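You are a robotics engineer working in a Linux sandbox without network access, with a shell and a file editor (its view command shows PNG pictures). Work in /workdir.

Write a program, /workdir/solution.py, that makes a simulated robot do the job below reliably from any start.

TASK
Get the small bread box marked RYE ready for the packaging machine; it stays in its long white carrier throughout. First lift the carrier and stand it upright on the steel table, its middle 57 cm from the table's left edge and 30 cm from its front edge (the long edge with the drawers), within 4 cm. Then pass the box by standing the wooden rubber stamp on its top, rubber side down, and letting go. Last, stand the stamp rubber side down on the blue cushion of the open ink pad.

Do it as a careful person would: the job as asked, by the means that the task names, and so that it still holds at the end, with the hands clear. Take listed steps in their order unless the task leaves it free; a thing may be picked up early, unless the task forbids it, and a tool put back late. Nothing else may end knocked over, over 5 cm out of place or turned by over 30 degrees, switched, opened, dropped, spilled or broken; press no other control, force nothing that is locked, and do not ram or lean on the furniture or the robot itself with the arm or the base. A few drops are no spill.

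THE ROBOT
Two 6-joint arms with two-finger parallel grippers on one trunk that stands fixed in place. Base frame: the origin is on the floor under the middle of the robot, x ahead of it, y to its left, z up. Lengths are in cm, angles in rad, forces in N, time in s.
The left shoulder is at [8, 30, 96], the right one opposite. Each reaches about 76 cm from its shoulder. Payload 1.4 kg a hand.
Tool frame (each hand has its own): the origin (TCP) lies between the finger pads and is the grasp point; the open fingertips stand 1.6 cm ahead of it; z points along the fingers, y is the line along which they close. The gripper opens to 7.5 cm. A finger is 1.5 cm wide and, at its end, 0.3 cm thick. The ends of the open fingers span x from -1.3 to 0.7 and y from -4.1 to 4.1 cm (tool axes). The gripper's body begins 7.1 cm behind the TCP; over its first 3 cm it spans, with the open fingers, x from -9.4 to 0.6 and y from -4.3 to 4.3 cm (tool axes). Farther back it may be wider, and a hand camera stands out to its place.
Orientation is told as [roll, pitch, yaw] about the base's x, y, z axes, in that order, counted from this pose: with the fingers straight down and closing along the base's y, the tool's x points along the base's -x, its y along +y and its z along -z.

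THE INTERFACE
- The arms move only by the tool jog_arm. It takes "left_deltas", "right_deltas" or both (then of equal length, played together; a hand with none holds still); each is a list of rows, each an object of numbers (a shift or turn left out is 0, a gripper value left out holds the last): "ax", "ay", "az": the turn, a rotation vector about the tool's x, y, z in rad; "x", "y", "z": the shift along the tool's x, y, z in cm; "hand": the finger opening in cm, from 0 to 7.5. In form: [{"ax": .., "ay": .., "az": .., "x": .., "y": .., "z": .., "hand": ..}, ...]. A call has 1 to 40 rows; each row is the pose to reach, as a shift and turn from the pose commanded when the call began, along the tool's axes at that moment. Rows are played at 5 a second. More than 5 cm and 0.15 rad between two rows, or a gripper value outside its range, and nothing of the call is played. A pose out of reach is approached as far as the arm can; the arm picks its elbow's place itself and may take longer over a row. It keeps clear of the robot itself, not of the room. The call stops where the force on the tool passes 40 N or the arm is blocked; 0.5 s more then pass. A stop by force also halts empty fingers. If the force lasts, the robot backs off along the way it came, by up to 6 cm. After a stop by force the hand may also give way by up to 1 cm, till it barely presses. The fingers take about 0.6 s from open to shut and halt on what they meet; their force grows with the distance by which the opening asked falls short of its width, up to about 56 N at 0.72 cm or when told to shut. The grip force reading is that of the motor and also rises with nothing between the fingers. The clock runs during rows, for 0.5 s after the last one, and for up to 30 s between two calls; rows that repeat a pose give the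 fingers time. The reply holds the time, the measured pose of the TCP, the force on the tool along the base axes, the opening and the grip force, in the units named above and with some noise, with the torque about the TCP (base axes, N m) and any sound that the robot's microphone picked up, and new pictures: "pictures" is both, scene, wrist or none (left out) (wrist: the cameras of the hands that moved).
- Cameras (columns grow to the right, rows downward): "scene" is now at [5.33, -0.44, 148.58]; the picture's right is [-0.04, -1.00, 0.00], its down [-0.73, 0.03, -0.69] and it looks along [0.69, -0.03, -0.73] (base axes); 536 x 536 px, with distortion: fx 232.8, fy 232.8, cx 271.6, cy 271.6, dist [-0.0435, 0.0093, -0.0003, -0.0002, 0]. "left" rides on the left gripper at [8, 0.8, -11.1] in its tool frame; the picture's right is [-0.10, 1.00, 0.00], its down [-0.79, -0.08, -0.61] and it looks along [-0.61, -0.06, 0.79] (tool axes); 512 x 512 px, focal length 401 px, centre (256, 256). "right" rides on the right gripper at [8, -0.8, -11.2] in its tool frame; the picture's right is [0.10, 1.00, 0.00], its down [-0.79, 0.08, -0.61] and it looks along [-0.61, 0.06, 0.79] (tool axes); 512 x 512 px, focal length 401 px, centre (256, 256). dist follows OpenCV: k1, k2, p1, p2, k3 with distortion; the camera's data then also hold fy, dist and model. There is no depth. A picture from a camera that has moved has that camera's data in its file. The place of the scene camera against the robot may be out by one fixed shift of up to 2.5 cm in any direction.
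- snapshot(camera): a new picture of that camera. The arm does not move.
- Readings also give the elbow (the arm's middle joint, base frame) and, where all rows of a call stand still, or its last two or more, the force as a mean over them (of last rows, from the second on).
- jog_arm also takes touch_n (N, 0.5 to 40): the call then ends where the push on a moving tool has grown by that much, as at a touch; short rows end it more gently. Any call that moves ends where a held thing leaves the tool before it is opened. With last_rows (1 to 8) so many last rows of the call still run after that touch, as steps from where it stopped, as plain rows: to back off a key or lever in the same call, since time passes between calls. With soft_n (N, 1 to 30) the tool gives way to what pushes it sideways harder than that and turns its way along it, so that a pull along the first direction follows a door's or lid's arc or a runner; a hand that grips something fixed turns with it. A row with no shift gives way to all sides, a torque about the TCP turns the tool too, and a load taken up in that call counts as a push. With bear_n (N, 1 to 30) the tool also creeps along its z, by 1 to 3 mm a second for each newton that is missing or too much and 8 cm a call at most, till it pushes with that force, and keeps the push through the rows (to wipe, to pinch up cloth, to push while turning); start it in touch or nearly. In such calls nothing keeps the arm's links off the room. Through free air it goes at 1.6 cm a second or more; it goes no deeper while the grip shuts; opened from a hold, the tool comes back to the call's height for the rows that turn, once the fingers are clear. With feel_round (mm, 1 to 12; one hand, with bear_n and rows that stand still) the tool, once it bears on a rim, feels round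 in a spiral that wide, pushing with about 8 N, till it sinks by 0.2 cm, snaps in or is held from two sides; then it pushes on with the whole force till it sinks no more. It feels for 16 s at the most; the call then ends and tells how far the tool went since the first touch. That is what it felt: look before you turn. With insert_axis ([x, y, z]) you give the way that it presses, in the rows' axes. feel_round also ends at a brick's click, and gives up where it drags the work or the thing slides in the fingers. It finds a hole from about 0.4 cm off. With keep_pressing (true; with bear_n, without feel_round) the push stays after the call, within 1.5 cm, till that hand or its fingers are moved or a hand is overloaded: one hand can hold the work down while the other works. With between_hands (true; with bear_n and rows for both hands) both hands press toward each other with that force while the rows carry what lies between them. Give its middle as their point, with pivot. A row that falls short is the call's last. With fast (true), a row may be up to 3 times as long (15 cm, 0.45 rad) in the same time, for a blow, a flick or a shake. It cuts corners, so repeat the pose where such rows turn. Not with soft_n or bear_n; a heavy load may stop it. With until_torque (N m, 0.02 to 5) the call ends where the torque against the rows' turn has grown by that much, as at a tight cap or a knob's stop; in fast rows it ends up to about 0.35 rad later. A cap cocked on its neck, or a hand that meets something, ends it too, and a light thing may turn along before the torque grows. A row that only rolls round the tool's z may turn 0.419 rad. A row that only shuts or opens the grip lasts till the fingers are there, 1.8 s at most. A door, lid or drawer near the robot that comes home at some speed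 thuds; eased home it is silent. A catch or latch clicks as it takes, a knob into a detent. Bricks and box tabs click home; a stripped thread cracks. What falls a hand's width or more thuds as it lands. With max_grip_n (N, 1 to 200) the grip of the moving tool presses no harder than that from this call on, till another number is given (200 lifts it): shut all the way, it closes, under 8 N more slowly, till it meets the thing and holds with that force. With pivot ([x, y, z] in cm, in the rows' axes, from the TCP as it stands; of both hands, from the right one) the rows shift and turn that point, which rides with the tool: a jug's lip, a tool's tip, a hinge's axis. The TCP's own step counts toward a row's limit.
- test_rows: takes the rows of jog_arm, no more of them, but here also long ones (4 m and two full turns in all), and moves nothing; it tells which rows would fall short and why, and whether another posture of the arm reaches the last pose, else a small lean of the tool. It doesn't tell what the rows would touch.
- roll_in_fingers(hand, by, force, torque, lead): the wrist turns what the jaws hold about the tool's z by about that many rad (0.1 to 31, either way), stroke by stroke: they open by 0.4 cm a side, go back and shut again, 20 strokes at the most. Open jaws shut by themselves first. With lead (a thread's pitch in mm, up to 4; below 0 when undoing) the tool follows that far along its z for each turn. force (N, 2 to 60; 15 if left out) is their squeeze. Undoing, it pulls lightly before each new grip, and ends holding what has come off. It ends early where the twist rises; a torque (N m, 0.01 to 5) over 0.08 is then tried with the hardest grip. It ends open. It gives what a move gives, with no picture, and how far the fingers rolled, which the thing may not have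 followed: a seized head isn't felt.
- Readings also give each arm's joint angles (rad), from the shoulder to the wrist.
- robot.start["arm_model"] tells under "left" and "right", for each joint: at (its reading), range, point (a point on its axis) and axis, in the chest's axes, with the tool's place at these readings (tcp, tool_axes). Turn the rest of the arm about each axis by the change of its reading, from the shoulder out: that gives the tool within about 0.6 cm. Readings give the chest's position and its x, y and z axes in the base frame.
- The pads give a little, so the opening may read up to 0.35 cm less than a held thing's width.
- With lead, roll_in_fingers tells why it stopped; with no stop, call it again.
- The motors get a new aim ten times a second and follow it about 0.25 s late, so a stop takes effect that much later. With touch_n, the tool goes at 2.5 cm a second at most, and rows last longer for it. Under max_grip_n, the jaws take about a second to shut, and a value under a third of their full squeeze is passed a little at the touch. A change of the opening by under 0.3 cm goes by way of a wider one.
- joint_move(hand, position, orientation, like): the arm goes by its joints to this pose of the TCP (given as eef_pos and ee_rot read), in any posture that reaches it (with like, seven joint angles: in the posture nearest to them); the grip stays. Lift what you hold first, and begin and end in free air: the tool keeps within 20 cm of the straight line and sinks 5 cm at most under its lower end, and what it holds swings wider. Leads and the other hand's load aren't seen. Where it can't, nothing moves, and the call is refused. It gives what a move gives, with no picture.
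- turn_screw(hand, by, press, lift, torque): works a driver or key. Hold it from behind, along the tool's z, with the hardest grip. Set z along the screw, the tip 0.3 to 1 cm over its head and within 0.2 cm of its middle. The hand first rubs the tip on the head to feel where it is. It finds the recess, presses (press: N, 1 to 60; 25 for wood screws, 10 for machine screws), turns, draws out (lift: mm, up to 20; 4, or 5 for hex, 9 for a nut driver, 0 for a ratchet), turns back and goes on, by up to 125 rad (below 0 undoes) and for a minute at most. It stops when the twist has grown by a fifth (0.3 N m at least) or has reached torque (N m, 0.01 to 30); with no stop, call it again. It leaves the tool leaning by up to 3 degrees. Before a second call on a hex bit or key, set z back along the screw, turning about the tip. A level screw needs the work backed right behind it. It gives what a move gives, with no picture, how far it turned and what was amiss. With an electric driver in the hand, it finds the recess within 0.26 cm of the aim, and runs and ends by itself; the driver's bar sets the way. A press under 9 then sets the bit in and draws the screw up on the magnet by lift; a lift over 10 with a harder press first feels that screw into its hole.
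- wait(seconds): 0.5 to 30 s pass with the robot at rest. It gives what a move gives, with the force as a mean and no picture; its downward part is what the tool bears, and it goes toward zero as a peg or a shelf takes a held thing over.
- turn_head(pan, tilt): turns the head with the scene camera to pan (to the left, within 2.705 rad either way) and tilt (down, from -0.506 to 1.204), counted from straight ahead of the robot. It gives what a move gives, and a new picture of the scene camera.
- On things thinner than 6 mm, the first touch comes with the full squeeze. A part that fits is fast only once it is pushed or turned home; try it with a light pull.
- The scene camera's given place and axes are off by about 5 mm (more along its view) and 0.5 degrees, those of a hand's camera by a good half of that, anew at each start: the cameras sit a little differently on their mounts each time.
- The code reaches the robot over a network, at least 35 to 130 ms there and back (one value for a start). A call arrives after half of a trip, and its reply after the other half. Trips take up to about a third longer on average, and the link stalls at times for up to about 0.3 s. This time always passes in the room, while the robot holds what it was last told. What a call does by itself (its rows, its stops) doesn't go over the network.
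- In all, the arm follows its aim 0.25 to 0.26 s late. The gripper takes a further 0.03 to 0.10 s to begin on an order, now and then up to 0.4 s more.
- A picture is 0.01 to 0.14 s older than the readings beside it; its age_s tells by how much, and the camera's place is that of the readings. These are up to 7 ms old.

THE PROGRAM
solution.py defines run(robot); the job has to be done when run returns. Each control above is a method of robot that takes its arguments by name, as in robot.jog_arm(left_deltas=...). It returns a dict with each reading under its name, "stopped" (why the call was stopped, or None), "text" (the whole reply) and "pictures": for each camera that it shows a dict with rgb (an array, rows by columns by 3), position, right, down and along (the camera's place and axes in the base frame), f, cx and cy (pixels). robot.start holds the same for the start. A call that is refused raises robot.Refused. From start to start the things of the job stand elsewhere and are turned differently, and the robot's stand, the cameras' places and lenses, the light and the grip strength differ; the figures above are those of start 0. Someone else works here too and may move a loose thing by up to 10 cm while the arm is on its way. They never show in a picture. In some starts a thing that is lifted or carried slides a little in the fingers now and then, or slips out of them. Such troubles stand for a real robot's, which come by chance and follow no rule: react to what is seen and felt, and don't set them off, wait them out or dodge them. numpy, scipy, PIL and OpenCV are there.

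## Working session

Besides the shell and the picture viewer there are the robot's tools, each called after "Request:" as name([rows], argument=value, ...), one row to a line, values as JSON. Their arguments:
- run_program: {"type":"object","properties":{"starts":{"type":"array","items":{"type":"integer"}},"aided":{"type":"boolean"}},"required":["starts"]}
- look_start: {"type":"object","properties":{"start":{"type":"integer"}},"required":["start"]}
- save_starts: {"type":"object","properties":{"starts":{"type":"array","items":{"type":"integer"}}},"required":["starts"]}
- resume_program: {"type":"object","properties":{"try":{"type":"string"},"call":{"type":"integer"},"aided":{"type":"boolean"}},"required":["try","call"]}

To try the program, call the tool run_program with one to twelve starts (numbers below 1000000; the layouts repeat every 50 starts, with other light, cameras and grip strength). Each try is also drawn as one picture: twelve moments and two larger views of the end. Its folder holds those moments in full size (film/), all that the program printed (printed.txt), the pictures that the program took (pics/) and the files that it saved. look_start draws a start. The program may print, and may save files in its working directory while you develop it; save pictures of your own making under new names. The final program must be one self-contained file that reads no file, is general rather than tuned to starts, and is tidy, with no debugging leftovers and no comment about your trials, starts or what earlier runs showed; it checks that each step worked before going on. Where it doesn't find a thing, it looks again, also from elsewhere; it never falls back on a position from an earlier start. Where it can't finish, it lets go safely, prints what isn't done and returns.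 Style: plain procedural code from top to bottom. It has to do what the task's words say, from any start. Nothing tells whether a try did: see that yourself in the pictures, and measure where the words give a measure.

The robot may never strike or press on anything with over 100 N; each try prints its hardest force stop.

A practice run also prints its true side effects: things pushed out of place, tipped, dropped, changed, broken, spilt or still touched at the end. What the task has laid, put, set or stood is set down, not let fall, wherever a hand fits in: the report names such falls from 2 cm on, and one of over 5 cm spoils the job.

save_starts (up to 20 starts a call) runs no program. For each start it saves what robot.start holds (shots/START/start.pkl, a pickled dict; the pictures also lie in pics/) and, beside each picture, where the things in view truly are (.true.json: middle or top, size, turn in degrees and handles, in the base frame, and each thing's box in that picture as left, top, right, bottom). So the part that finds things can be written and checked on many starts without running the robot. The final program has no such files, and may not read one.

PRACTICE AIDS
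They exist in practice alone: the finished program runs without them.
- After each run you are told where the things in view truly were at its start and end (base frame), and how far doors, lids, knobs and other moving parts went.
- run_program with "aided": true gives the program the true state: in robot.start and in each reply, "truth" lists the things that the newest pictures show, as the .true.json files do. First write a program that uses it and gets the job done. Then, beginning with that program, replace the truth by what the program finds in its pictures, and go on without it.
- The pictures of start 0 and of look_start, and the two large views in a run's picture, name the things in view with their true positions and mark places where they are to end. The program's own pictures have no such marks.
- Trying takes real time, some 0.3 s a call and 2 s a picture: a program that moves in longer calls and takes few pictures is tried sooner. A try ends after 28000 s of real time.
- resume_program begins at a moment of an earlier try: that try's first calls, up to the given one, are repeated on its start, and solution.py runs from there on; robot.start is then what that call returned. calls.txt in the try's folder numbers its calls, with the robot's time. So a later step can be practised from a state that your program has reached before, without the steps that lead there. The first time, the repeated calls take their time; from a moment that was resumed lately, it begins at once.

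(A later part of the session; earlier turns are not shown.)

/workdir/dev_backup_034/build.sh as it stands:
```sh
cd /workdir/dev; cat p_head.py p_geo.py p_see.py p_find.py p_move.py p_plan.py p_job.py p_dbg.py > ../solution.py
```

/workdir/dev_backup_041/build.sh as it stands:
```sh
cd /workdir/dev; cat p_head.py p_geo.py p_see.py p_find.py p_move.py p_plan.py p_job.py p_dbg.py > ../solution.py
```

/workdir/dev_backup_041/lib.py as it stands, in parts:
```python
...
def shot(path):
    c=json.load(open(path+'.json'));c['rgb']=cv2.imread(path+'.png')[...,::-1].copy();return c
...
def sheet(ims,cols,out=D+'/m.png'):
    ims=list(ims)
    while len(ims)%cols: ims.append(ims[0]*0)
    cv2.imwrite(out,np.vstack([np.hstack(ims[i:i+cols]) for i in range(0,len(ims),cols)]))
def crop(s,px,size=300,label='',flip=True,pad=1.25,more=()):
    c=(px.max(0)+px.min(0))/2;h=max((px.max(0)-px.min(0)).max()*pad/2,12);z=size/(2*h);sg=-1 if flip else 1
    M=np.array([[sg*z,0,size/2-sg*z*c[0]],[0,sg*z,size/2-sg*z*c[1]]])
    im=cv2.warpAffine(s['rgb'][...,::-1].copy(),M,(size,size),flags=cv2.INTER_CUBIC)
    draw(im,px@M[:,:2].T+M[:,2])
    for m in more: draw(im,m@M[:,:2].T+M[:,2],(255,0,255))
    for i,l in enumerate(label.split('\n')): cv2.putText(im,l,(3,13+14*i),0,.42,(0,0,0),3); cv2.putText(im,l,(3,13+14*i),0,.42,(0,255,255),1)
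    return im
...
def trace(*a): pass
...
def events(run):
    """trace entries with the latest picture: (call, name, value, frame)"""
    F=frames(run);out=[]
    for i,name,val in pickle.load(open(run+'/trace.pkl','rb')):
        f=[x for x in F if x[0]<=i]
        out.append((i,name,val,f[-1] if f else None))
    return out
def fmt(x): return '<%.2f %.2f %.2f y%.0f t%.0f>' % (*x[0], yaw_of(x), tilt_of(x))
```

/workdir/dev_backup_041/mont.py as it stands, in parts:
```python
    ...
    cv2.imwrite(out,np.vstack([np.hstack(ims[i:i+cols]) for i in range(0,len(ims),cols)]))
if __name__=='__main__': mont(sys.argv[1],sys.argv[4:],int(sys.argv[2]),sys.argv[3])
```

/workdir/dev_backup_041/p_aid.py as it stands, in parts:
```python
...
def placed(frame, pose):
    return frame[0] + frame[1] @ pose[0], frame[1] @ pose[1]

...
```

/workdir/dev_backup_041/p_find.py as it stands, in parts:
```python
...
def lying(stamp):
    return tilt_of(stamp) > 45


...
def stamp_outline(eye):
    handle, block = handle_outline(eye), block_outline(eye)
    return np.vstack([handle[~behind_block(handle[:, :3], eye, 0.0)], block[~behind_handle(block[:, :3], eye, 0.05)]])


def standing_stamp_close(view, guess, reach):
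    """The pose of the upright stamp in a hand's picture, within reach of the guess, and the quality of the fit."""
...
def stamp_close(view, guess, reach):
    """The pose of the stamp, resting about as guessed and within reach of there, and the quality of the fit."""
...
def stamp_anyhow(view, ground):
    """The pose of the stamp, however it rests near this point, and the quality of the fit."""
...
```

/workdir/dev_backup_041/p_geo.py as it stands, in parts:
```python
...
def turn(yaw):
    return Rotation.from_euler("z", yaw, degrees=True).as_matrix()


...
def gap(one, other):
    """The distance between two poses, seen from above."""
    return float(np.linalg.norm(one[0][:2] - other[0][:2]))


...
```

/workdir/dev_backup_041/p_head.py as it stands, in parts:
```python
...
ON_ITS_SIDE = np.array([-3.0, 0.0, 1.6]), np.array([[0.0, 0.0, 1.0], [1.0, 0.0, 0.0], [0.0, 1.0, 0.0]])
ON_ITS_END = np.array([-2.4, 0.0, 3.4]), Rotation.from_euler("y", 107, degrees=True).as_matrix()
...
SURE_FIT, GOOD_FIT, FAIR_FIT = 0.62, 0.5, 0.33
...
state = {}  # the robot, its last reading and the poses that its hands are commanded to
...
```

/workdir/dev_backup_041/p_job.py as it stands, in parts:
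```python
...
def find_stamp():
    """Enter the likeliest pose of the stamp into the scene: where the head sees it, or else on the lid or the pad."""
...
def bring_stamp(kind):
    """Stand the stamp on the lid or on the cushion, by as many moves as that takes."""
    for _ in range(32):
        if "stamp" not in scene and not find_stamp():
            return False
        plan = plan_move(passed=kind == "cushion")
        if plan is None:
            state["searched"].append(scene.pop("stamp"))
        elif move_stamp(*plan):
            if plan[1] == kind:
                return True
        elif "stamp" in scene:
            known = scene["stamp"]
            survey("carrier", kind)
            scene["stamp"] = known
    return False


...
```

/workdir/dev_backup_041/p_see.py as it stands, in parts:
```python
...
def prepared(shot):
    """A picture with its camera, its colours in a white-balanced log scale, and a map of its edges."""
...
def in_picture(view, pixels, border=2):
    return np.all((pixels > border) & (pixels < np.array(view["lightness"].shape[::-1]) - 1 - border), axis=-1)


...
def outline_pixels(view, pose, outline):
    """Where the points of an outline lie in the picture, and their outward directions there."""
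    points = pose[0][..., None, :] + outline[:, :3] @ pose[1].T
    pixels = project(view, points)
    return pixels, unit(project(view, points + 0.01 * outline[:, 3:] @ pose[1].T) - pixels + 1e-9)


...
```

```bash
cd /workdir/runs; sed -n '/stamp put (<71.2/,/stamp put (<48.2/p' 047_start729/log.txt | grep -v snapshot | cut -c1-260 | head -40; echo; sed -n '/off goal \[-18.01/,/off goal \[-18.19/p' 047_start735/log.txt | grep -v snapshot | cut -c1-140; ls 047_start729/pics | grep png | tr '\n' ' '
```

```text
>> stamp put (<71.2 -6.5 96.4 y3 t3>, 0.79)
#70 r [58.0, -15.2, 110.9] dip 31 hd 13 q 1.18 Fz 5 w 7.47 t 117
#71 r [28.1, -48.0, 110.2] dip 34 hd -25 q 1.99 Fz -3 w 7.47 t 120
#72 turn_head [0.08, 0.87]
>> survey {carrier: <71.5 -6.2 86.0 y1 t0>, lid: <72.1 -6.0 97.5 y-0 t0>, cushion: <65.1 32.8 87.4 y97 t0>, boxes: (<78.4 36.7 86.0 y-2 t0>, <82.2 -40.7 86.0 y5 t0>)}
>> stamp plan (right, table, [48.0, -13.73, 86.0], 9, 10, 20, 13.68)
#73 r [57.8, -9.6, 109.9] dip 40 hd 10 q 0.69 Fz -3 w 7.47 t 131
>> stamp first (<62.5 -11.6 99.7 y-170 t111>, 0.75)
#75 r [27.7, -48.0, 109.8] dip 35 hd -25 q 1.99 Fz -1 w 7.47 t 145
#76 turn_head [0.08, 0.87]
>> survey {carrier: <71.5 -6.2 86.0 y1 t0>, lid: <72.1 -6.0 97.5 y-0 t0>, cushion: <65.1 32.8 87.4 y97 t0>, boxes: (<78.5 36.7 86.0 y-3 t0>, <82.2 -40.7 86.0 y5 t0>)}
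>> righting plan None
>> righting plan None
>> righting plan None
#77 turn_head [0.08, 0.87]
>> survey {carrier: <71.5 -6.2 86.0 y1 t0>, lid: <72.1 -6.0 97.5 y0 t0>, cushion: <65.1 32.8 87.4 y97 t0>, boxes: (<78.4 36.7 86.0 y-2 t0>, <82.2 -40.7 86.0 y5 t0>), stamp: <89.5 34.1 86.0 y16 t0>}
#78 turn_head [0.08, 0.87]
#79 turn_head [0.3, 0.95]
#80 turn_head [-0.15, 0.8]
>> survey {carrier: <71.5 -6.2 86.0 y0 t0>, lid: <72.1 -6.0 97.5 y0 t0>, cushion: <65.1 32.8 87.4 y97 t0>, boxes: (<78.5 36.7 86.0 y-3 t0>, <82.2 -40.7 86.0 y4 t0>), stamp: <90.8 -7.6 86.0 y-179 t0>}
#81 turn_head [0.08, 0.87]
#82 turn_head [0.3, 0.95]
#83 turn_head [-0.15, 0.8]
#84 turn_head [0.1, 1.1]
>> survey {carrier: <71.5 -6.2 86.0 y0 t0>, lid: <72.1 -6.0 97.5 y-0 t0>, cushion: <65.1 32.8 87.4 y96 t0>, boxes: (<78.4 36.7 86.0 y-3 t0>, <82.2 -40.7 86.0 y7 t0>)}
>> stamp plan (right, table, [48.0, -13.73, 86.0], 18, 20, 30, 11.99)
#85 r [58.8, -11.1, 109.9] dip 40 hd 19 q 0.69 Fz -6 w 7.47 t 208
>> stamp first (<71.3 -7.1 96.0 y5 t3>, 0.82)
#87 r [68.3, -7.4, 103.8] dip 17 hd 20 q 1.11 Fz -2 w 7.47 t 213
>> stamp near (<71.6 -6.1 96.5 y-176 t1>, 0.78)
#89 r [72.1, -5.8, 102.3] dip 17 hd 20 q 0.75 Fz -1 w 7.47 t 217
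>> stamp near (<71.0 -5.7 96.8 y-175 t3>, 0.76)
#91 r [71.8, -5.4, 102.0] dip 18 hd 20 q 0.76 Fz -2 w 7.47 t 219
#92 r [71.6, -5.2, 101.8] dip 18 hd 20 q 0.76 Fz -2 w 7.47 t 220
#93 r [71.6, -5.1, 102.5] dip 18 hd 20 q 0.72 Fz -2 w 7.47 t 221
>> stamp near (<71.7 -5.3 97.0 y-179 t1>, 0.70)
#95 r [71.6, -5.2, 102.5] dip 18 hd 20 q 0.72 Fz -0 w 2.86 t 223
      = rubber stamp [69.9, -6.1, 101.4] y6.0 t1
#96 r [71.5, -5.2, 105.2] dip 19 hd 20 q 0.49 Fz 2 w 2.86 t 227
      = rubber stamp [69.6, -6.2, 103.8] y6.0 t1

>> off goal [-18.01, 7.65, 0.0]
#53 l [34.6, 11.2, 100.9] dip 43 hd -1 q 2.02 Fz 0 w 7.45 t 88
#53 r [33.7, -14.7, 100.5] dip 44 hd -1 q 2.11 Fz -2 w 7.45 t 88
>> carrier by hands {left: <48.6 -2.4 85.7 y1 t5>, right: <48.2 -2.1 85.9 y-0 t2>}
>> carry plan (<66.4 -9.9 86.0 y0 t0>, {left: <-1.7 19.0 9.7 y180 t125>, right: <-1.9 -18.6 10.7 y180 t120>})
#57 l [46.2, 16.6, 98.2] dip 36 hd 1 q 2.07 Fz -1 w 7.45 t 93
#57 r [45.7, -20.7, 99.2] dip 30 hd -1 q 2.23 Fz -2 w 7.45 t 93
#58 r [46.4, -20.7, 99.7] dip 29 hd -1 q 2.20 Fz -1 w 7.45 t 94
#59 l [46.8, 16.4, 95.5] dip 35 hd 1 q 2.16 Fz 2 w 7.45 t 96
#59 r [46.5, -20.6, 96.5] dip 29 hd -1 q 2.29 Fz 3 w 7.45 t 96
#60 l [46.9, 16.4, 95.5] dip 34 hd 1 q 2.16 Fz 3 w 0.79 t 98
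#60 r [46.6, -20.9, 96.5] dip 29 hd -1 q 2.30 Fz 1 w 0.79 t 98
#63 l [46.8, 16.4, 96.8] dip 35 hd 1 q 2.11 Fz -10 w 0.79 t 100
#63 r [47.6, -20.6, 100.2] dip 25 hd -1 q 2.24 Fz -3 w 1.01 t 100
      = walled loaf carrier [48.0, -2.2, 93.4] y-1.0 t2
>> carry ({left: 0.96, right: 1.54}, {left: 0.10, right: 3.44})
#66 l [46.5, 16.5, 95.5] dip 35 hd 1 q 2.16 Fz 6 w 0.79 t 102
#66 r [47.7, -20.7, 99.9] dip 24 hd -1 q 2.25 Fz 4 w 0.79 t 102
      = walled loaf carrier [47.9, -2.2, 92.9] y0.0 t0
#67 l [46.6, 16.5, 95.6] dip 35 hd 1 q 2.16 Fz 1 w 0.79 t 104
#67 r [47.7, -20.7, 100.0] dip 24 hd -1 q 2.25 Fz 0 w 0.79 t 104
      = walled loaf carrier [48.0, -2.2, 92.9] y0.0 t0
#68 l [46.6, 16.5, 95.5] dip 35 hd 1 q 2.16 Fz 0 w 7.49 t 105
#68 r [47.7, -20.7, 100.0] dip 24 hd -1 q 2.25 Fz 0 w 7.49 t 105
#69 l [34.8, 16.2, 102.5] dip 35 hd 0 q 2.23 Fz 0 w 7.49 t 108
#69 r [35.9, -20.4, 107.3] dip 24 hd -0 q 2.26 Fz 0 w 7.49 t 108
#70 l [28.2, 48.1, 109.7] dip 35 hd 25 q 2.00 Fz -5 w 7.49 t 111
#70 r [28.1, -48.1, 109.8] dip 35 hd -25 q 1.99 Fz 1 w 7.49 t 111
#71 turn_head [0.08, 0.87]
>> survey {carrier: <48.2 -1.9 86.0 y-0 t0>, lid: <48.9 -1.8 97.5 y-0 t0>, cushion: <59.6 36.9 87.4 y98 t0>, boxes: (<77.2 37.7 86.0 y-1 t0>
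>> off goal [-18.19, 7.95, 0.0]
000_left.png 000_right.png 000_scene.png 007_scene.png 010_scene.png 011_left.png 012_right.png 017_left.png 018_right.png 020_left.png 021_right.png 024_left.png 025_right.png 027_left.png 028_right.png 030_left.png 031_right.png 034_left.png 035_right.png 037_left.png 038_right.png 040_left.png 041_right.png 049_scene.png 052_right.png 054_right.png 057_right.png 059_right.png 063_right.png 066_right.png 069_right.png 070_scene.png 082_right.png 086_scene.png 089_right.png 092_scene.png 093_scene.png 094_scene.png 095_scene.png 096_scene.png 097_scene.png 098_scene.png 099_scene.png 100_scene.png 102_right.png 105_right.png 107_right.png 111_right.png 115_right.png 118_right.png 128_right.png 132_left.png 134_left.png 136_left.png 139_left.png 142_left.png 144_left.png 145_scene.png 155_left.png 158_scene.png 
```

```bash
cd /workdir/dev; grep -n "def " p_find.py p_see.py; sed -n '/^def stamp_close/,$p' p_find.py
```

```text
p_find.py:5:def fingers_outline(eye):
p_find.py:10:def camera_error(view, tool):
p_find.py:22:def rectangle_outline(half):
p_find.py:28:def search_level(view, colour, outline_of, places, yaws, count, apart=4.0):
p_find.py:40:def table_corner(view):
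p_find.py:44:    def edges(eye):
p_find.py:53:def table_places(table, height, step):
p_find.py:58:def box_silhouette(middle, half, eye, rounding=0.0, spacing=0.3):
p_find.py:70:def loose_boxes(view, table):
p_find.py:81:def cushion_from_afar(view, table):
p_find.py:95:def cushion_close(view, guess, reach, stamp=None):
p_find.py:99:    def outline_of(eye):
p_find.py:128:def dark_spots(view, radius):
p_find.py:136:def bolt_pixels(view, pose):
p_find.py:140:def carrier_from_afar(view, table, height_spread=0.01):
p_find.py:177:def bolt_heads(view):
p_find.py:196:def carrier_close(view, guess):
p_find.py:227:def bolt_level(view, expected):
p_find.py:243:def knob_of(stamp):
p_find.py:247:def lying(stamp):
p_find.py:251:def handle_outline(eye):
p_find.py:264:def block_outline(eye):
p_find.py:276:def behind_block(points, eye, margin):
p_find.py:282:def behind_handle(points, eye, margin):
p_find.py:288:def stamp_outline(eye):
p_find.py:293:def standing_stamp_close(view, guess, reach):
p_find.py:311:def stamp_about(view, guess, reach, twists, spread):
p_find.py:330:def stamp_again(view, last):
p_find.py:336:def stamp_close(view, guess, reach):
p_find.py:338:    def merit(fit):
p_find.py:347:def stamp_anyhow(view, ground):
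p_find.py:358:def resting_outline(rest):
p_find.py:360:    def outline_of(eye):
p_find.py:366:def stamp_from_afar(view, table, boxes):
p_see.py:5:def prepared(shot):
p_see.py:25:def project(view, points):
p_see.py:36:def sight_lines(view, pixels):
p_see.py:42:def in_picture(view, pixels, border=2):
p_see.py:46:def sample(image, pixels):
p_see.py:54:def ramp(values, low, high):
p_see.py:58:def wood_map(view):
p_see.py:65:def nudged(pose, change):
p_see.py:69:def settle_pose(pose, misfit, prior, spread):
p_see.py:71:    def errors(change):
p_see.py:79:def edge_points(start, end, inside, eye, spacing=0.3):
p_see.py:87:def outline_pixels(view, pose, outline):
p_see.py:94:def edge_support(edges, pixels, normals):
p_see.py:100:def fit_outline(view, outline_of, colour, pose, spread, ranges=(12, 8, 5, 3, 2)):
p_see.py:121:        def misfit(trial):
p_see.py:128:def outline_scores(view, colour, outline, positions, axes, margin):
p_see.py:137:def best_apart(positions, scores, count, distance):
p_see.py:146:def grid(centre, heading, *spans):
def stamp_close(view, guess, reach):
    """The pose of the stamp, resting about as guessed and within reach of there, and the quality of the fit."""
    def merit(fit):
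        turned = abs(wrap(yaw_of(fit[0]) - yaw_of(guess))) > 12  # from low down, two yaws look alike
        return fit[1] - 0.01 * max(tilt_of(fit[0]) - 8, 0) - 0.13 * turned

    if lying(guess):
        return stamp_about(view, guess, reach, np.radians(np.arange(-18, 19, 9))[:, None] * UP, [2, 2, 2, 6, 6, 8])
    return max(stamp_again(view, guess), standing_stamp_close(view, guess[0], reach), key=merit)


def stamp_anyhow(view, ground):
    """The pose of the stamp, however it rests near this point, and the quality of the fit."""
    fits = [standing_stamp_close(view, ground, 6.0)]
    if fits[0][1] < 0.75:
        for rest, yaw in itertools.product((ON_ITS_SIDE, ON_ITS_END), range(0, 360, 45)):
            pose, quality = stamp_close(view, placed((ground, turn(yaw)), rest), 5.0)
            if quality > 0.64 and abs(pose[0][2] - ground[2] - rest[0][2]) < 3.5:
                fits.append((pose, quality))
    return max(fits, key=lambda fit: fit[1])


def resting_outline(rest):
    """The outline of the stamp as it rests in this way, in a level frame on the table."""
    def outline_of(eye):
        outline = stamp_outline(rest[1].T @ (eye - rest[0]))
        return np.hstack([rest[0] + outline[:, :3] @ rest[1].T, outline[:, 3:] @ rest[1].T])
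    return outline_of


def stamp_from_afar(view, table, boxes):
    """The likeliest places of the stamp in the head's picture, as standing poses: only a hand can tell if it lies."""
    wood = wood_map(view)
    slim = cv2.morphologyEx(wood, cv2.MORPH_TOPHAT, np.ones((17, 17)))
    places = table_places(table, 0.0, 1.0)
    for box in boxes:
        places = places[np.abs((places - box[0]) @ box[1]).max(axis=1) > BOX_HALF + 1]
    scores = sample(cv2.GaussianBlur(slim * ramp(view["warmth"], 0.3, 0.7), (0, 0), 3), project(view, places + 2 * UP))
    fits = []
    for seed in best_apart(places, scores, 3, 8.0):
        if scores[seed] < 0.2:
            break
        nearby, poses, merits = grid(places[seed], 0, (4.5, 0.45), (4.5, 0.45), (0, 1)), [], []
        for rest, span in RESTS:
            pose, quality = search_level(view, wood, resting_outline(rest), nearby, np.arange(0, span, 12), 1)[0]
            outline = resting_outline(rest)(pose[1].T @ (view["eye"] - pose[0]))
            pixels, normals = outline_pixels(view, pose, outline)
            contrast = sample(wood, pixels - 1.5 * normals) - sample(wood, pixels + 2.5 * normals)
            poses.append(pose)
            merits.append(quality * contrast.mean())
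        fits.append((poses[0 if merits[0] > 0.7 * max(merits) else np.argmax(merits)], max(merits)))
        if DEBUG: print('   stamp', fits[-1][0][0].round(), np.round(merits, 2))
    return [pose for pose, merit in sorted(fits, key=lambda fit: -fit[1]) if merit > 0.27]
```

```bash
cd /workdir/dev; sed -n '/^def standing_stamp_close/,/^def stamp_close/p' p_find.py; sed -n '/^def fit_outline/,$p' p_see.py; cat > t729.py <<'E'
from lib import *
s=shot('../runs/047_start729/pics/089_right'); v=prepared(s)
ims=[]
for g in ([72.1,-6.0,97.5],[70.8,-6.5,97.5],[70.8,-6.5,96.5],[70.8,-6.5,95.5]):
    p,q=standing_stamp_close(v,np.array(g),6.0); print(g,fmt(p),round(q,2))
    p2,q2=stamp_anyhow(v,np.array(g)); print('   any',fmt(p2),round(q2,2))
    for pp in (p,p2):
        o=stamp_outline(pp[1].T@(v['eye']-pp[0])); px,_=outline_pixels(v,pp,o); ims.append(crop(s,px,300,fmt(pp),pad=1.8))
sheet(ims,4)
im=cv2.imread('m.png'); full=cv2.resize(s['rgb'][::-1,::-1,::-1],(600,600)); cv2.imwrite('m.png',np.hstack([full,im]))
E
python3 t729.py; grep "carrier by hands\|stamp first" ../runs/047_start729/log.txt
```

```text
def standing_stamp_close(view, guess, reach):
    """The pose of the upright stamp in a hand's picture, within reach of the guess, and the quality of the fit."""
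    wood, heading = wood_map(view), bearing(guess - view["eye"])
    places = grid(guess, heading, (reach, 1.0), (reach, 0.2), (3.0, 0.25))
    places = places[(places - view["eye"]) @ view["axes"][2] > 9]
    scores = outline_scores(view, wood, handle_outline(view["eye"] - guess), places, np.eye(3), 3.5)
    fits = []
    for index in best_apart(places, scores, 3, 2.2):
        pose = fit_outline(view, handle_outline, wood, (places[index], np.eye(3)), [2, 2, 2, 2, 2, 1], (8, 4))[0]
        nearby = grid(pose[0], heading, (0.6, 0.6), (0.1, 0.1), (0.3, 0.15))
        turns = [pose[1] @ turn(yaw) for yaw in range(0, 180, 6)]
        merits = [outline_scores(view, wood, block_outline(axes.T @ (view["eye"] - pose[0])), nearby, axes, 4).max()
                  for axes in turns]
        for choice in best_apart(np.array(turns)[:, :, 0], np.array(merits), 2, 0.3):
            fits.append(fit_outline(view, stamp_outline, wood, (pose[0], turns[choice]), [2, 2, 2, 2, 2, 20]))
    return max(fits, key=lambda fit: fit[1])


def stamp_about(view, guess, reach, twists, spread):
    """The stamp's pose in a hand's picture, and the quality of the fit.

    It is sought within reach of the guess, turned about its knob by each of these rotation vectors.
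    """
    wood, knob, starts = wood_map(view), knob_of(guess), []
    step = 0.1 + reach / 22
    nearby = knob + grid(np.zeros(3), 0, (reach, step), (reach, step), (min(reach, 3.0), 4 * step)) @ view["axes"]
    for twist in twists:
        axes = spin(twist) @ guess[1]
        feet = nearby - axes @ (KNOB_Z * UP)
        outline = stamp_outline(axes.T @ (view["eye"] - knob) + KNOB_Z * UP)[::2]
        scores = outline_scores(view, wood, outline, feet, axes, 4)
        starts.append((scores.max(), (feet[scores.argmax()], axes), np.linalg.norm(twist)))
    starts.sort(key=lambda start: -start[0])
    fits = [(fit_outline(view, stamp_outline, wood, pose, spread), twist) for _, pose, twist in starts[:4]]
    return max(fits, key=lambda fit: fit[0][1] - 0.15 * min(fit[1], 0.4))[0]


def stamp_again(view, last):
    """The stamp's pose when it is about where it last was but may lean more, and the quality of the fit."""
    leans = np.radians([0, -10, 10, -22, 22])[:, None] * view["axes"][0]
    return stamp_about(view, last, 1.7, leans, [1, 1, 1, 3, 3, 4])


def stamp_close(view, guess, reach):
def fit_outline(view, outline_of, colour, pose, spread, ranges=(12, 8, 5, 3, 2)):
    """Pull a model's outline onto the picture's edges. Gives the pose and the share of it that is seen."""
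    prior = pose
    for search in ranges:
        outline = outline_of(pose[1].T @ (view["eye"] - pose[0]))
        pixels, normals = outline_pixels(view, pose, outline)
        shown = in_picture(view, pixels)
        if shown.sum() < 0.4 * len(outline):
            return pose, 0.0
        outline, pixels, normals = outline[shown], pixels[shown], normals[shown]
        steps = np.arange(-search, search + 0.1, 0.5)
        across = pixels[:, None] + steps[:, None] * normals[:, None]
        inner, outer = across - normals[:, None], across + normals[:, None]
        contrast = np.linalg.norm(sample(view["tones"], inner) - sample(view["tones"], outer), axis=-1)
        leaving = sample(colour, inner - normals[:, None]) - sample(colour, outer + normals[:, None])
        support = edge_support(view["edges"], across, normals[:, None])
        merit = np.sqrt(contrast) * np.maximum(support, 0) * (1.5 + leaving) * np.exp(-0.5 * (steps / search) ** 2)
        best = np.arange(len(across)), merit.argmax(axis=1)
        found = support[best] > 0.3
        targets = across[best]

        def misfit(trial):
            return ((project(view, trial[0] + outline[:, :3] @ trial[1].T) - targets) * normals).sum(axis=1)[found]

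        pose = settle_pose(pose, lambda trial: misfit(trial) / max(search / 4, 1.0), prior, spread)
    return pose, float((np.exp(-0.5 * (misfit(pose) / 1.2) ** 2) * support[best][found]).sum() / len(outline))


def outline_scores(view, colour, outline, positions, axes, margin):
    """How well an outline suits the picture at each of these positions, by its edges and its colour."""
    pixels, normals = outline_pixels(view, (positions, axes), outline)
    edges = cv2.GaussianBlur(view["edges"], (0, 0), margin / 2)
    inside, outside = sample(colour, pixels - margin * normals), sample(colour, pixels + margin * normals)
    merit = edge_support(edges, pixels, normals) + 0.6 * inside - 0.3 * outside
    return (merit * in_picture(view, pixels)).mean(axis=-1)


def best_apart(positions, scores, count, distance):
    """Indices of the best scores, no two of them at nearby positions."""
    scores, chosen = scores.copy(), []
    while len(chosen) < count and np.isfinite(scores.max()):
        chosen.append(int(scores.argmax()))
        scores[np.linalg.norm(positions - positions[chosen[-1]], axis=-1) < distance] = -np.inf
    return chosen


def grid(centre, heading, *spans):
    """Points round a centre, ahead, sideways and up; each span is a half width and a step."""
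    offsets = np.stack(np.meshgrid(*(np.arange(-half, half + 1e-6, step) for half, step in spans)), axis=-1)
    return centre + offsets.reshape(-1, 3) @ turn(heading).T
[72.1, -6.0, 97.5] <71.19 -7.21 96.18 y7 t3> 0.74
   any <71.19 -7.21 96.18 y7 t3> 0.74
[70.8, -6.5, 97.5] <71.18 -7.21 96.18 y7 t3> 0.74
   any <62.52 -11.91 99.59 y-169 t111> 0.75
[70.8, -6.5, 96.5] <71.18 -7.21 96.18 y7 t3> 0.74
   any <71.18 -7.21 96.18 y7 t3> 0.74
[70.8, -6.5, 95.5] <71.18 -7.21 96.18 y7 t3> 0.74
   any <71.18 -7.21 96.18 y7 t3> 0.74
>> carrier by hands {left: <49.1 -4.7 84.8 y-0 t3>, right: <49.5 -5.8 85.5 y-0 t4>}
>> stamp first (<47.3 22.3 86.5 y19 t3>, 0.80)
>> stamp first (<62.5 -11.6 99.7 y-170 t111>, 0.75)
>> stamp first (<71.3 -7.1 96.0 y5 t3>, 0.82)
>> stamp first (<46.5 -14.0 84.4 y14 t4>, 0.89)
```

View /workdir/dev/m.png

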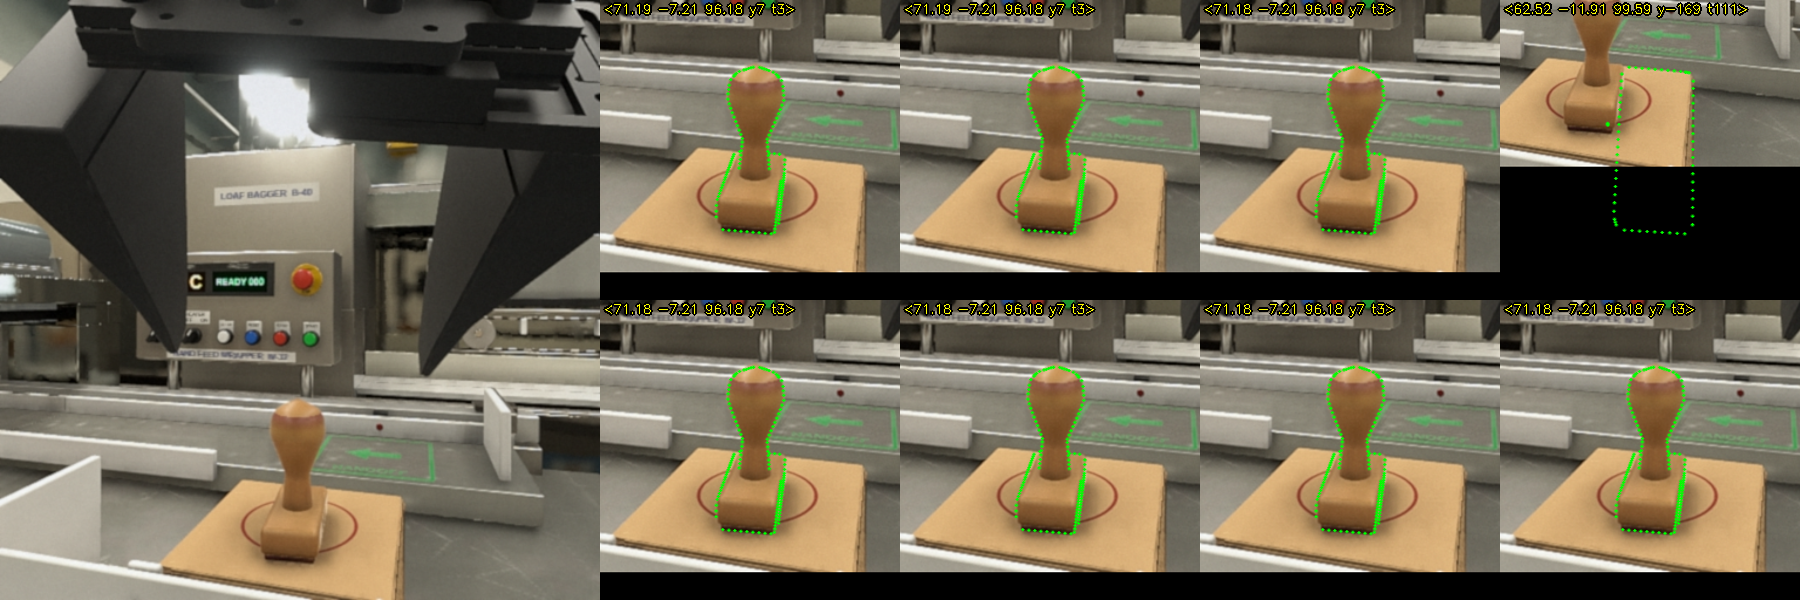

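```bash
cd /workdir/dev; nproc; cat > tfirst.py <<'E'
from lib import *
from multiprocessing import Pool
cv2.setNumThreads(1)
def jobs():
    out=[]
    for run in sorted(glob.glob('/workdir/runs/0*')):
        if int(os.path.basename(run)[:3])<25 or not os.path.exists(run+'/trace.pkl'): continue
        try: ev=events(run)
        except Exception as e: continue
        for i,name,val,f in ev:
            if name=='stamp first' and f and 'rubber stamp' in f[4] and (val[1]<0.78 or lying(val[0])):
                t=f[4]['rubber stamp']; out.append((f[2],val,t))
    return out
def work(j):
    path,val,t=j; v=prepared(shot(path)); c=np.array(t['centre'])
    ground=np.r_[c[:2], 97.5 if c[2]>98 else 87.4 if (t.get('tilt',0)<20 and c[2]>90.5) else 86.0]
    st=standing_stamp_close(v,ground,6.0); fits=[]
    for rest,yaw in itertools.product((ON_ITS_SIDE,ON_ITS_END),range(0,360,45)):
        pose,q=stamp_close(v,placed((ground,turn(yaw)),rest),5.0)
        if abs(pose[0][2]-ground[2]-rest[0][2])<3.5:
            o=stamp_outline(pose[1].T@(v['eye']-pose[0])); px,_=outline_pixels(v,pose,o)
            fits.append((q,in_picture(v,px).mean(),gap((pose[0]+pose[1]@[0,0,3.9],),(c,))))
    return path,t.get('tilt'),c[2],st[1],sorted(fits,reverse=True)[:3]
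if __name__=='__main__':
    J=jobs(); print(len(J))
    R=Pool(int(os.environ.get('NP',4))).map(work,J,1); pickle.dump(R,open('first.pkl','wb'))
    for p,tilt,z,q,f in sorted(R,key=lambda r:((r[1] or 0)>30,r[3])):
        print(p[14:].replace('/pics',''),'tilt',tilt,'z',z,'stand %.2f'%q,' lying',' '.join('%.2f/%.2f/%.1f'%x for x in f))
E
OMP_NUM_THREADS=1 OPENBLAS_NUM_THREADS=1 NP=$(nproc) timeout 560 python3 tfirst.py
```

```text
2
119
```

```bash
cd /workdir/dev; OMP_NUM_THREADS=1 OPENBLAS_NUM_THREADS=1 NP=2 python3 tfirst.py > first.txt 2>&1; cat first.txt
```

```text
119
multiprocessing.pool.RemoteTraceback: 
"""
Traceback (most recent call last):
  File "/workdir/dev/tfirst.py", line 17, in work
    st=standing_stamp_close(v,ground,6.0); fits=[]
  File "p_find.py", line 300, in standing_stamp_close
    for index in best_apart(places, scores, 3, 2.2):
                 ~~~~~~~~~~^^^^^^^^^^^^^^^^^^^^^^^^
  File "p_see.py", line 140, in best_apart
    while len(chosen) < count and np.isfinite(scores.max()):
                                              ~~~~~~~~~~^^
ValueError: zero-size array to reduction operation maximum which has no identity
"""

The above exception was the direct cause of the following exception:

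Traceback (most recent call last):
  File "/workdir/dev/tfirst.py", line 26, in <module>
    R=Pool(int(os.environ.get('NP',4))).map(work,J,1); pickle.dump(R,open('first.pkl','wb'))
ValueError: zero-size array to reduction operation maximum which has no identity
```

```bash
cd /workdir/dev; python3 - <<'E'
s=open('tfirst.py').read()
s=s.replace("def work(j):","def work(j):\n    try: return work1(j)\n    except ValueError: return None\ndef work1(j):")
s=s.replace(".map(work,J,1);",".map(work,J,1); R=[r for r in R if r];")
open('tfirst.py','w').write(s)
E
OMP_NUM_THREADS=1 OPENBLAS_NUM_THREADS=1 NP=2 python3 tfirst.py > first.txt 2>&1; cat first.txt
```

```text
119
028_start201/112_left tilt 0 z 101.4 stand 0.00  lying 
034_start89/119_right tilt 0 z 89.9 stand 0.00  lying 
034_start89/122_right tilt 0 z 89.9 stand 0.00  lying 
040_start611/092_right tilt 0 z 101.4 stand 0.69  lying 0.53/0.62/3.6 0.51/0.62/3.3 0.51/1.00/0.8
026_start107/275_left tilt 0 z 91.3 stand 0.70  lying 0.58/1.00/5.8 0.56/1.00/1.8 0.55/1.00/5.0
028_start129/088_right tilt 0 z 101.4 stand 0.71  lying 0.58/1.00/3.8 0.53/1.00/1.4 0.49/0.92/2.3
034_start89/091_right tilt 0 z 101.4 stand 0.72  lying 0.48/1.00/3.3 0.47/1.00/3.3 0.46/0.94/4.6
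042_start41/137_left tilt 0 z 89.9 stand 0.72  lying 0.50/1.00/3.0 0.50/1.00/0.4 0.48/1.00/3.2
029_start201/182_right tilt 0 z 101.4 stand 0.72  lying 0.67/1.00/4.1 0.62/1.00/3.8 0.47/1.00/2.9
030_start279/088_right tilt 0 z 101.4 stand 0.73  lying 0.70/0.61/6.0 0.54/0.94/3.8 0.51/0.93/6.0
035_start89/091_right tilt 0 z 101.4 stand 0.73  lying 0.49/1.00/2.1 0.48/1.00/4.9 0.48/1.00/2.7
036_start378/084_right tilt 0 z 101.4 stand 0.73  lying 0.49/1.00/2.7 0.48/0.97/2.4 0.47/0.98/2.4
036_start350/083_right tilt 0 z 101.4 stand 0.73  lying 0.54/1.00/3.8 0.51/1.00/3.8 0.51/1.00/4.3
029_start201/117_right tilt 0 z 101.4 stand 0.73  lying 0.67/1.00/3.6 0.63/1.00/3.6 0.54/1.00/4.3
026_start108/121_right tilt 0 z 101.4 stand 0.73  lying 0.60/0.87/2.2 0.50/1.00/0.9 0.49/0.88/5.4
026_start107/134_left tilt 0 z 89.9 stand 0.73  lying 0.44/1.00/3.3 0.39/1.00/5.4 0.38/1.00/2.8
047_start729/089_right tilt 0 z 101.4 stand 0.74  lying 0.71/0.61/6.6 0.69/0.60/6.1 0.56/1.00/2.8
040_start607/114_left tilt 0 z 89.9 stand 0.74  lying 0.40/1.00/10.7 0.38/1.00/2.5 0.38/1.00/3.2
036_start389/118_right tilt 0 z 101.4 stand 0.74  lying 0.51/1.00/4.0 0.51/1.00/2.4 0.49/1.00/4.5
026_start107/199_left tilt 18 z 91.0 stand 0.74  lying 0.49/1.00/3.7 0.48/1.00/2.2 0.46/1.00/1.4
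026_start107/170_left tilt 0 z 91.3 stand 0.75  lying 0.53/1.00/2.5 0.53/1.00/4.5 0.47/1.00/4.0
045_start700/088_right tilt 0 z 101.4 stand 0.75  lying 0.50/0.87/2.4 0.49/1.00/1.9 0.47/0.79/2.6
036_start388/177_left tilt 0 z 91.3 stand 0.75  lying 0.69/1.00/7.9 0.57/1.00/4.9 0.48/1.00/4.1
040_start604/084_right tilt 0 z 101.4 stand 0.75  lying 0.62/0.62/5.1 0.61/0.64/4.5 0.56/0.86/6.5
028_start161/085_right tilt 0 z 101.4 stand 0.75  lying 0.52/0.74/4.1 0.51/1.00/1.2 0.50/0.94/3.1
026_start107/206_left tilt 18 z 91.0 stand 0.75  lying 0.48/1.00/1.4 0.47/1.00/5.9 0.46/1.00/4.9
025_start100/082_right tilt 0 z 101.4 stand 0.75  lying 0.51/1.00/4.9 0.50/0.84/2.4 0.50/1.00/5.2
026_start107/244_left tilt 0 z 91.3 stand 0.76  lying 0.73/1.00/4.3 0.68/1.00/3.6 0.59/1.00/2.7
036_start378/055_right tilt 0 z 89.9 stand 0.76  lying 0.50/1.00/3.4 0.46/1.00/1.5 0.45/1.00/2.5
029_start163/182_right tilt 0 z 101.4 stand 0.76  lying 0.53/0.96/3.7 0.47/0.95/4.3 0.45/1.00/3.2
045_start708/084_right tilt 0 z 101.4 stand 0.76  lying 0.67/0.80/4.0 0.51/1.00/2.4 0.50/1.00/2.0
029_start201/148_right tilt 0 z 101.4 stand 0.76  lying 0.64/1.00/4.4 0.63/1.00/4.4 0.51/1.00/3.2
028_start201/084_right tilt 0 z 101.4 stand 0.77  lying 0.72/1.00/5.3 0.65/1.00/4.6 0.56/1.00/5.0
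039_start500/133_right tilt 0 z 101.4 stand 0.77  lying 0.51/0.85/2.6 0.47/1.00/0.6 0.47/0.76/2.2
045_start709/085_right tilt 0 z 101.4 stand 0.77  lying 0.59/0.81/4.2 0.58/0.94/3.2 0.48/1.00/1.4
033_start201/083_right tilt 0 z 101.4 stand 0.77  lying 0.69/1.00/4.7 0.62/1.00/4.1 0.53/1.00/5.2
037_start401/120_right tilt 0 z 101.4 stand 0.77  lying 0.62/1.00/3.2 0.60/1.00/3.4 0.53/1.00/4.4
046_start713/084_right tilt 0 z 101.4 stand 0.77  lying 0.48/1.00/4.2 0.47/0.84/2.9 0.47/0.85/2.0
047_start728/087_right tilt 0 z 101.4 stand 0.77  lying 0.55/0.95/3.5 0.53/1.00/2.7 0.52/1.00/7.0
040_start609/084_right tilt 0 z 101.4 stand 0.77  lying 0.60/0.69/6.1 0.51/1.00/5.5 0.48/1.00/1.3
027_start109/084_right tilt 0 z 101.4 stand 0.77  lying 0.59/1.00/1.8 0.57/0.97/4.1 0.56/1.00/1.5
030_start275/055_right tilt 0 z 89.9 stand 0.78  lying 0.52/1.00/4.0 0.52/1.00/2.0 0.48/1.00/3.7
045_start704/083_right tilt 0 z 101.4 stand 0.78  lying 0.57/0.68/5.2 0.55/0.77/4.3 0.54/0.94/6.9
047_start727/079_right tilt 0 z 89.9 stand 0.78  lying 0.55/1.00/12.3 0.46/1.00/2.0 0.46/1.00/0.6
026_start104/170_left tilt 10 z 90.4 stand 0.78  lying 0.51/1.00/2.9 0.50/1.00/0.3 0.48/1.00/3.5
026_start104/076_right tilt 0 z 89.9 stand 0.78  lying 0.52/1.00/0.5 0.46/1.00/1.8 0.43/1.00/3.1
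034_start89/130_left tilt 0 z 89.9 stand 0.86  lying 0.58/0.79/8.1 0.54/1.00/6.4 0.53/1.00/2.5
026_start106/105_left tilt 0 z 89.9 stand 0.88  lying 0.54/1.00/4.7 0.54/1.00/2.1 0.45/1.00/1.5
026_start106/108_left tilt 0 z 89.9 stand 0.92  lying 0.59/1.00/4.7 0.53/1.00/1.7 0.48/1.00/3.4
029_start152/199_left tilt 96 z 98.7 stand 0.00  lying 
029_start163/220_right tilt 102 z 88.4 stand 0.00  lying 
029_start163/223_right tilt 102 z 88.4 stand 0.00  lying 
029_start201/253_right tilt 107 z 88.2 stand 0.00  lying 
029_start201/268_right tilt 107 z 88.2 stand 0.00  lying 
030_start201/111_right tilt 108 z 88.2 stand 0.00  lying 0.18/0.45/5.8 0.12/0.58/7.1 0.04/0.48/3.9
030_start201/122_right tilt 108 z 88.2 stand 0.00  lying 0.16/0.50/5.7 0.12/0.59/7.2 0.10/0.44/4.9
030_start201/144_right tilt 108 z 88.2 stand 0.00  lying 0.17/0.46/5.8 0.12/0.58/7.1 0.11/0.42/4.6
034_start83/088_right tilt 89 z 87.6 stand 0.00  lying 
034_start83/091_right tilt 89 z 87.6 stand 0.00  lying 0.00/0.03/4.8
034_start83/099_left tilt 89 z 87.6 stand 0.00  lying 
034_start83/102_left tilt 89 z 87.6 stand 0.00  lying 
034_start85/126_left tilt 108 z 88.2 stand 0.00  lying 
034_start85/129_left tilt 108 z 88.2 stand 0.00  lying 
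034_start86/101_right tilt 89 z 87.6 stand 0.00  lying 
034_start86/104_right tilt 89 z 87.6 stand 0.00  lying 
035_start156/111_right tilt 89 z 87.6 stand 0.00  lying 
035_start156/114_right tilt 89 z 87.6 stand 0.00  lying 
035_start156/122_left tilt 89 z 87.6 stand 0.00  lying 
035_start156/125_left tilt 89 z 87.6 stand 0.00  lying 
030_start201/100_right tilt 108 z 88.2 stand 0.03  lying 0.12/0.64/7.1 0.11/0.44/5.7 0.04/0.50/3.9
030_start201/088_right tilt 108 z 88.2 stand 0.03  lying 0.17/0.46/5.8 0.11/0.64/7.1 0.11/0.43/4.6
030_start201/133_right tilt 108 z 88.2 stand 0.04  lying 0.17/0.46/5.9 0.12/0.43/4.3 0.12/0.63/7.2
032_start34/257_right tilt 108 z 88.2 stand 0.24  lying 0.97/0.68/2.4 0.88/0.67/2.8 0.80/0.67/2.2
035_start167/093_left tilt 89 z 1.6 stand 0.31  lying 0.74/1.00/2.7 0.72/1.00/4.7 0.66/1.00/3.9
034_start86/110_right tilt 89 z 87.6 stand 0.33  lying 0.69/1.00/6.7 0.68/1.00/1.4 0.67/1.00/1.3
029_start152/187_right tilt 96 z 98.7 stand 0.34  lying 0.84/1.00/1.2 0.60/1.00/1.6 0.60/1.00/1.8
034_start83/076_right tilt 89 z 87.6 stand 0.35  lying 0.65/1.00/1.0 0.58/1.00/2.6 0.54/0.87/5.7
035_start167/090_left tilt 89 z 1.6 stand 0.35  lying 0.73/1.00/3.9 0.69/1.00/5.7 0.64/1.00/5.1
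029_start152/184_right tilt 96 z 98.7 stand 0.37  lying 0.82/0.95/1.0 0.63/0.91/1.7 0.60/0.95/1.3
035_start156/102_right tilt 89 z 87.6 stand 0.37  lying 0.82/1.00/0.9 0.81/1.00/0.9 0.58/1.00/1.4
032_start34/155_left tilt 89 z 87.6 stand 0.38  lying 0.81/0.76/1.8 0.80/0.76/1.8 0.55/0.86/5.7
035_start102/107_right tilt 89 z 87.6 stand 0.39  lying 0.81/1.00/1.1 0.68/1.00/7.3 0.54/1.00/1.8
032_start34/150_left tilt 89 z 87.6 stand 0.40  lying 0.81/1.00/1.6 0.81/1.00/1.7 0.55/1.00/3.0
030_start201/075_left tilt 108 z 88.2 stand 0.40  lying 0.88/1.00/1.2 0.64/1.00/0.4 0.60/1.00/1.8
032_start34/181_left tilt 89 z 87.6 stand 0.41  lying 0.91/1.00/1.1 0.57/1.00/0.6 0.56/0.98/4.8
035_start102/140_right tilt 89 z 87.6 stand 0.41  lying 0.79/1.00/1.2 0.79/1.00/1.2 0.46/1.00/3.2
029_start219/177_right tilt 89 z 87.6 stand 0.41  lying 0.87/1.00/0.8 0.85/1.00/0.9 0.76/1.00/0.3
029_start201/260_left tilt 107 z 88.2 stand 0.41  lying 0.85/1.00/1.2 0.62/1.00/0.6 0.61/1.00/1.5
029_start201/237_left tilt 107 z 88.2 stand 0.42  lying 0.84/1.00/1.2 0.66/1.00/0.5 0.58/1.00/1.1
035_start113/080_right tilt 89 z 87.6 stand 0.42  lying 0.76/1.00/0.5 0.71/1.00/6.4 0.69/1.00/6.3
032_start34/106_right tilt 89 z 87.6 stand 0.42  lying 0.85/0.64/1.4 0.83/0.64/1.7 0.53/0.76/7.6
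035_start102/112_right tilt 89 z 87.6 stand 0.42  lying 0.84/1.00/0.7 0.68/1.00/6.2 0.61/1.00/6.8
029_start219/149_right tilt 89 z 87.6 stand 0.42  lying 0.81/1.00/0.4 0.58/1.00/5.3 0.53/1.00/3.9
032_start34/289_right tilt 108 z 88.2 stand 0.43  lying 0.80/1.00/1.4 0.51/1.00/2.2 0.45/1.00/1.2
032_start34/101_right tilt 89 z 87.6 stand 0.43  lying 0.92/1.00/2.3 0.92/1.00/2.3 0.59/1.00/1.6
032_start34/253_right tilt 108 z 88.2 stand 0.44  lying 0.84/1.00/1.5 0.65/1.00/3.2 0.65/1.00/3.3
034_start86/142_right tilt 89 z 87.6 stand 0.45  lying 0.84/1.00/0.8 0.65/1.00/2.8 0.55/1.00/2.8
035_start113/086_left tilt 89 z 87.6 stand 0.46  lying 0.84/1.00/0.6 0.51/0.84/6.3 0.44/1.00/1.8
034_start87/082_left tilt 108 z 88.2 stand 0.46  lying 0.81/1.00/1.6 0.45/1.00/2.1 0.42/1.00/4.2
035_start167/081_right tilt 89 z 1.6 stand 0.46  lying 0.55/1.00/10.3 0.53/1.00/6.8 0.51/1.00/4.0
034_start304/076_right tilt 89 z 87.6 stand 0.46  lying 0.78/1.00/0.2 0.78/1.00/0.2 0.70/1.00/6.0
029_start219/182_right tilt 89 z 87.6 stand 0.46  lying 0.79/1.00/0.5 0.45/1.00/2.0 0.40/1.00/0.8
029_start201/245_left tilt 107 z 88.2 stand 0.47  lying 0.85/1.00/1.3 0.73/1.00/1.1 0.72/1.00/1.2
035_start167/078_right tilt 89 z 1.6 stand 0.47  lying 0.52/1.00/7.1 0.52/1.00/9.9 0.50/1.00/9.9
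032_start34/285_right tilt 108 z 88.2 stand 0.47  lying 0.86/1.00/2.3 0.85/1.00/1.8 0.68/1.00/1.8
034_start81/080_left tilt 89 z 87.6 stand 0.47  lying 0.84/1.00/1.4 0.44/1.00/2.5 0.39/1.00/3.1
034_start86/115_right tilt 89 z 87.6 stand 0.47  lying 0.87/1.00/1.2 0.54/1.00/0.4 0.54/1.00/3.7
029_start219/144_right tilt 89 z 87.6 stand 0.47  lying 0.75/1.00/0.4 0.63/1.00/4.9 0.62/1.00/4.4
032_start34/186_left tilt 89 z 87.6 stand 0.49  lying 0.84/1.00/0.8 0.44/1.00/1.5 0.25/1.00/1.2
034_start87/076_right tilt 108 z 88.2 stand 0.49  lying 0.86/1.00/1.0 0.58/1.00/2.0 0.49/1.00/8.1
035_start102/145_right tilt 89 z 87.6 stand 0.50  lying 0.82/1.00/0.6 0.82/1.00/0.6 0.46/0.95/6.0
034_start81/074_right tilt 89 z 87.6 stand 0.50  lying 0.86/1.00/1.6 0.86/1.00/1.6 0.55/0.88/5.1
029_start163/206_left tilt 102 z 88.4 stand 0.52  lying 0.83/1.00/0.5 0.83/1.00/0.5 0.61/1.00/1.4
032_start34/142_right tilt 89 z 87.6 stand 0.53  lying 0.82/0.89/1.8 0.68/0.56/4.0 0.57/0.91/2.1
034_start86/147_right tilt 89 z 87.6 stand 0.55  lying 0.81/1.00/0.4 0.75/1.00/0.4 0.44/1.00/2.9
032_start34/145_right tilt 89 z 87.6 stand 0.56  lying 0.82/0.90/2.0 0.73/0.53/3.9 0.60/0.89/2.1
034_start304/082_left tilt 89 z 87.6 stand 0.57  lying 0.84/1.00/1.2 0.83/1.00/1.2 0.52/1.00/1.7
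```

```bash
cd /workdir/dev; python3 - <<'E'
s=open('p_find.py').read()
old="    if fits[0][1] < 0.75:\n        for rest, yaw"
assert s.count(old)==1
open('p_find.py','w').write(s.replace(old,"    if fits[0][1] < SURE_FIT:\n        for rest, yaw"))
s=open('p_job.py').read()
old='''    for _ in range(32):
        if "stamp" not in scene and not find_stamp():
            return False
'''
new='''    searched_before = False
    for _ in range(32):
        if "stamp" not in scene and not find_stamp():
            if searched_before:
                return False
            searched_before, state["searched"] = True, []
            continue
'''
assert s.count(old)==1
open('p_job.py','w').write(s.replace(old,new))
E
bash build.sh
```

```text
(no output)
```

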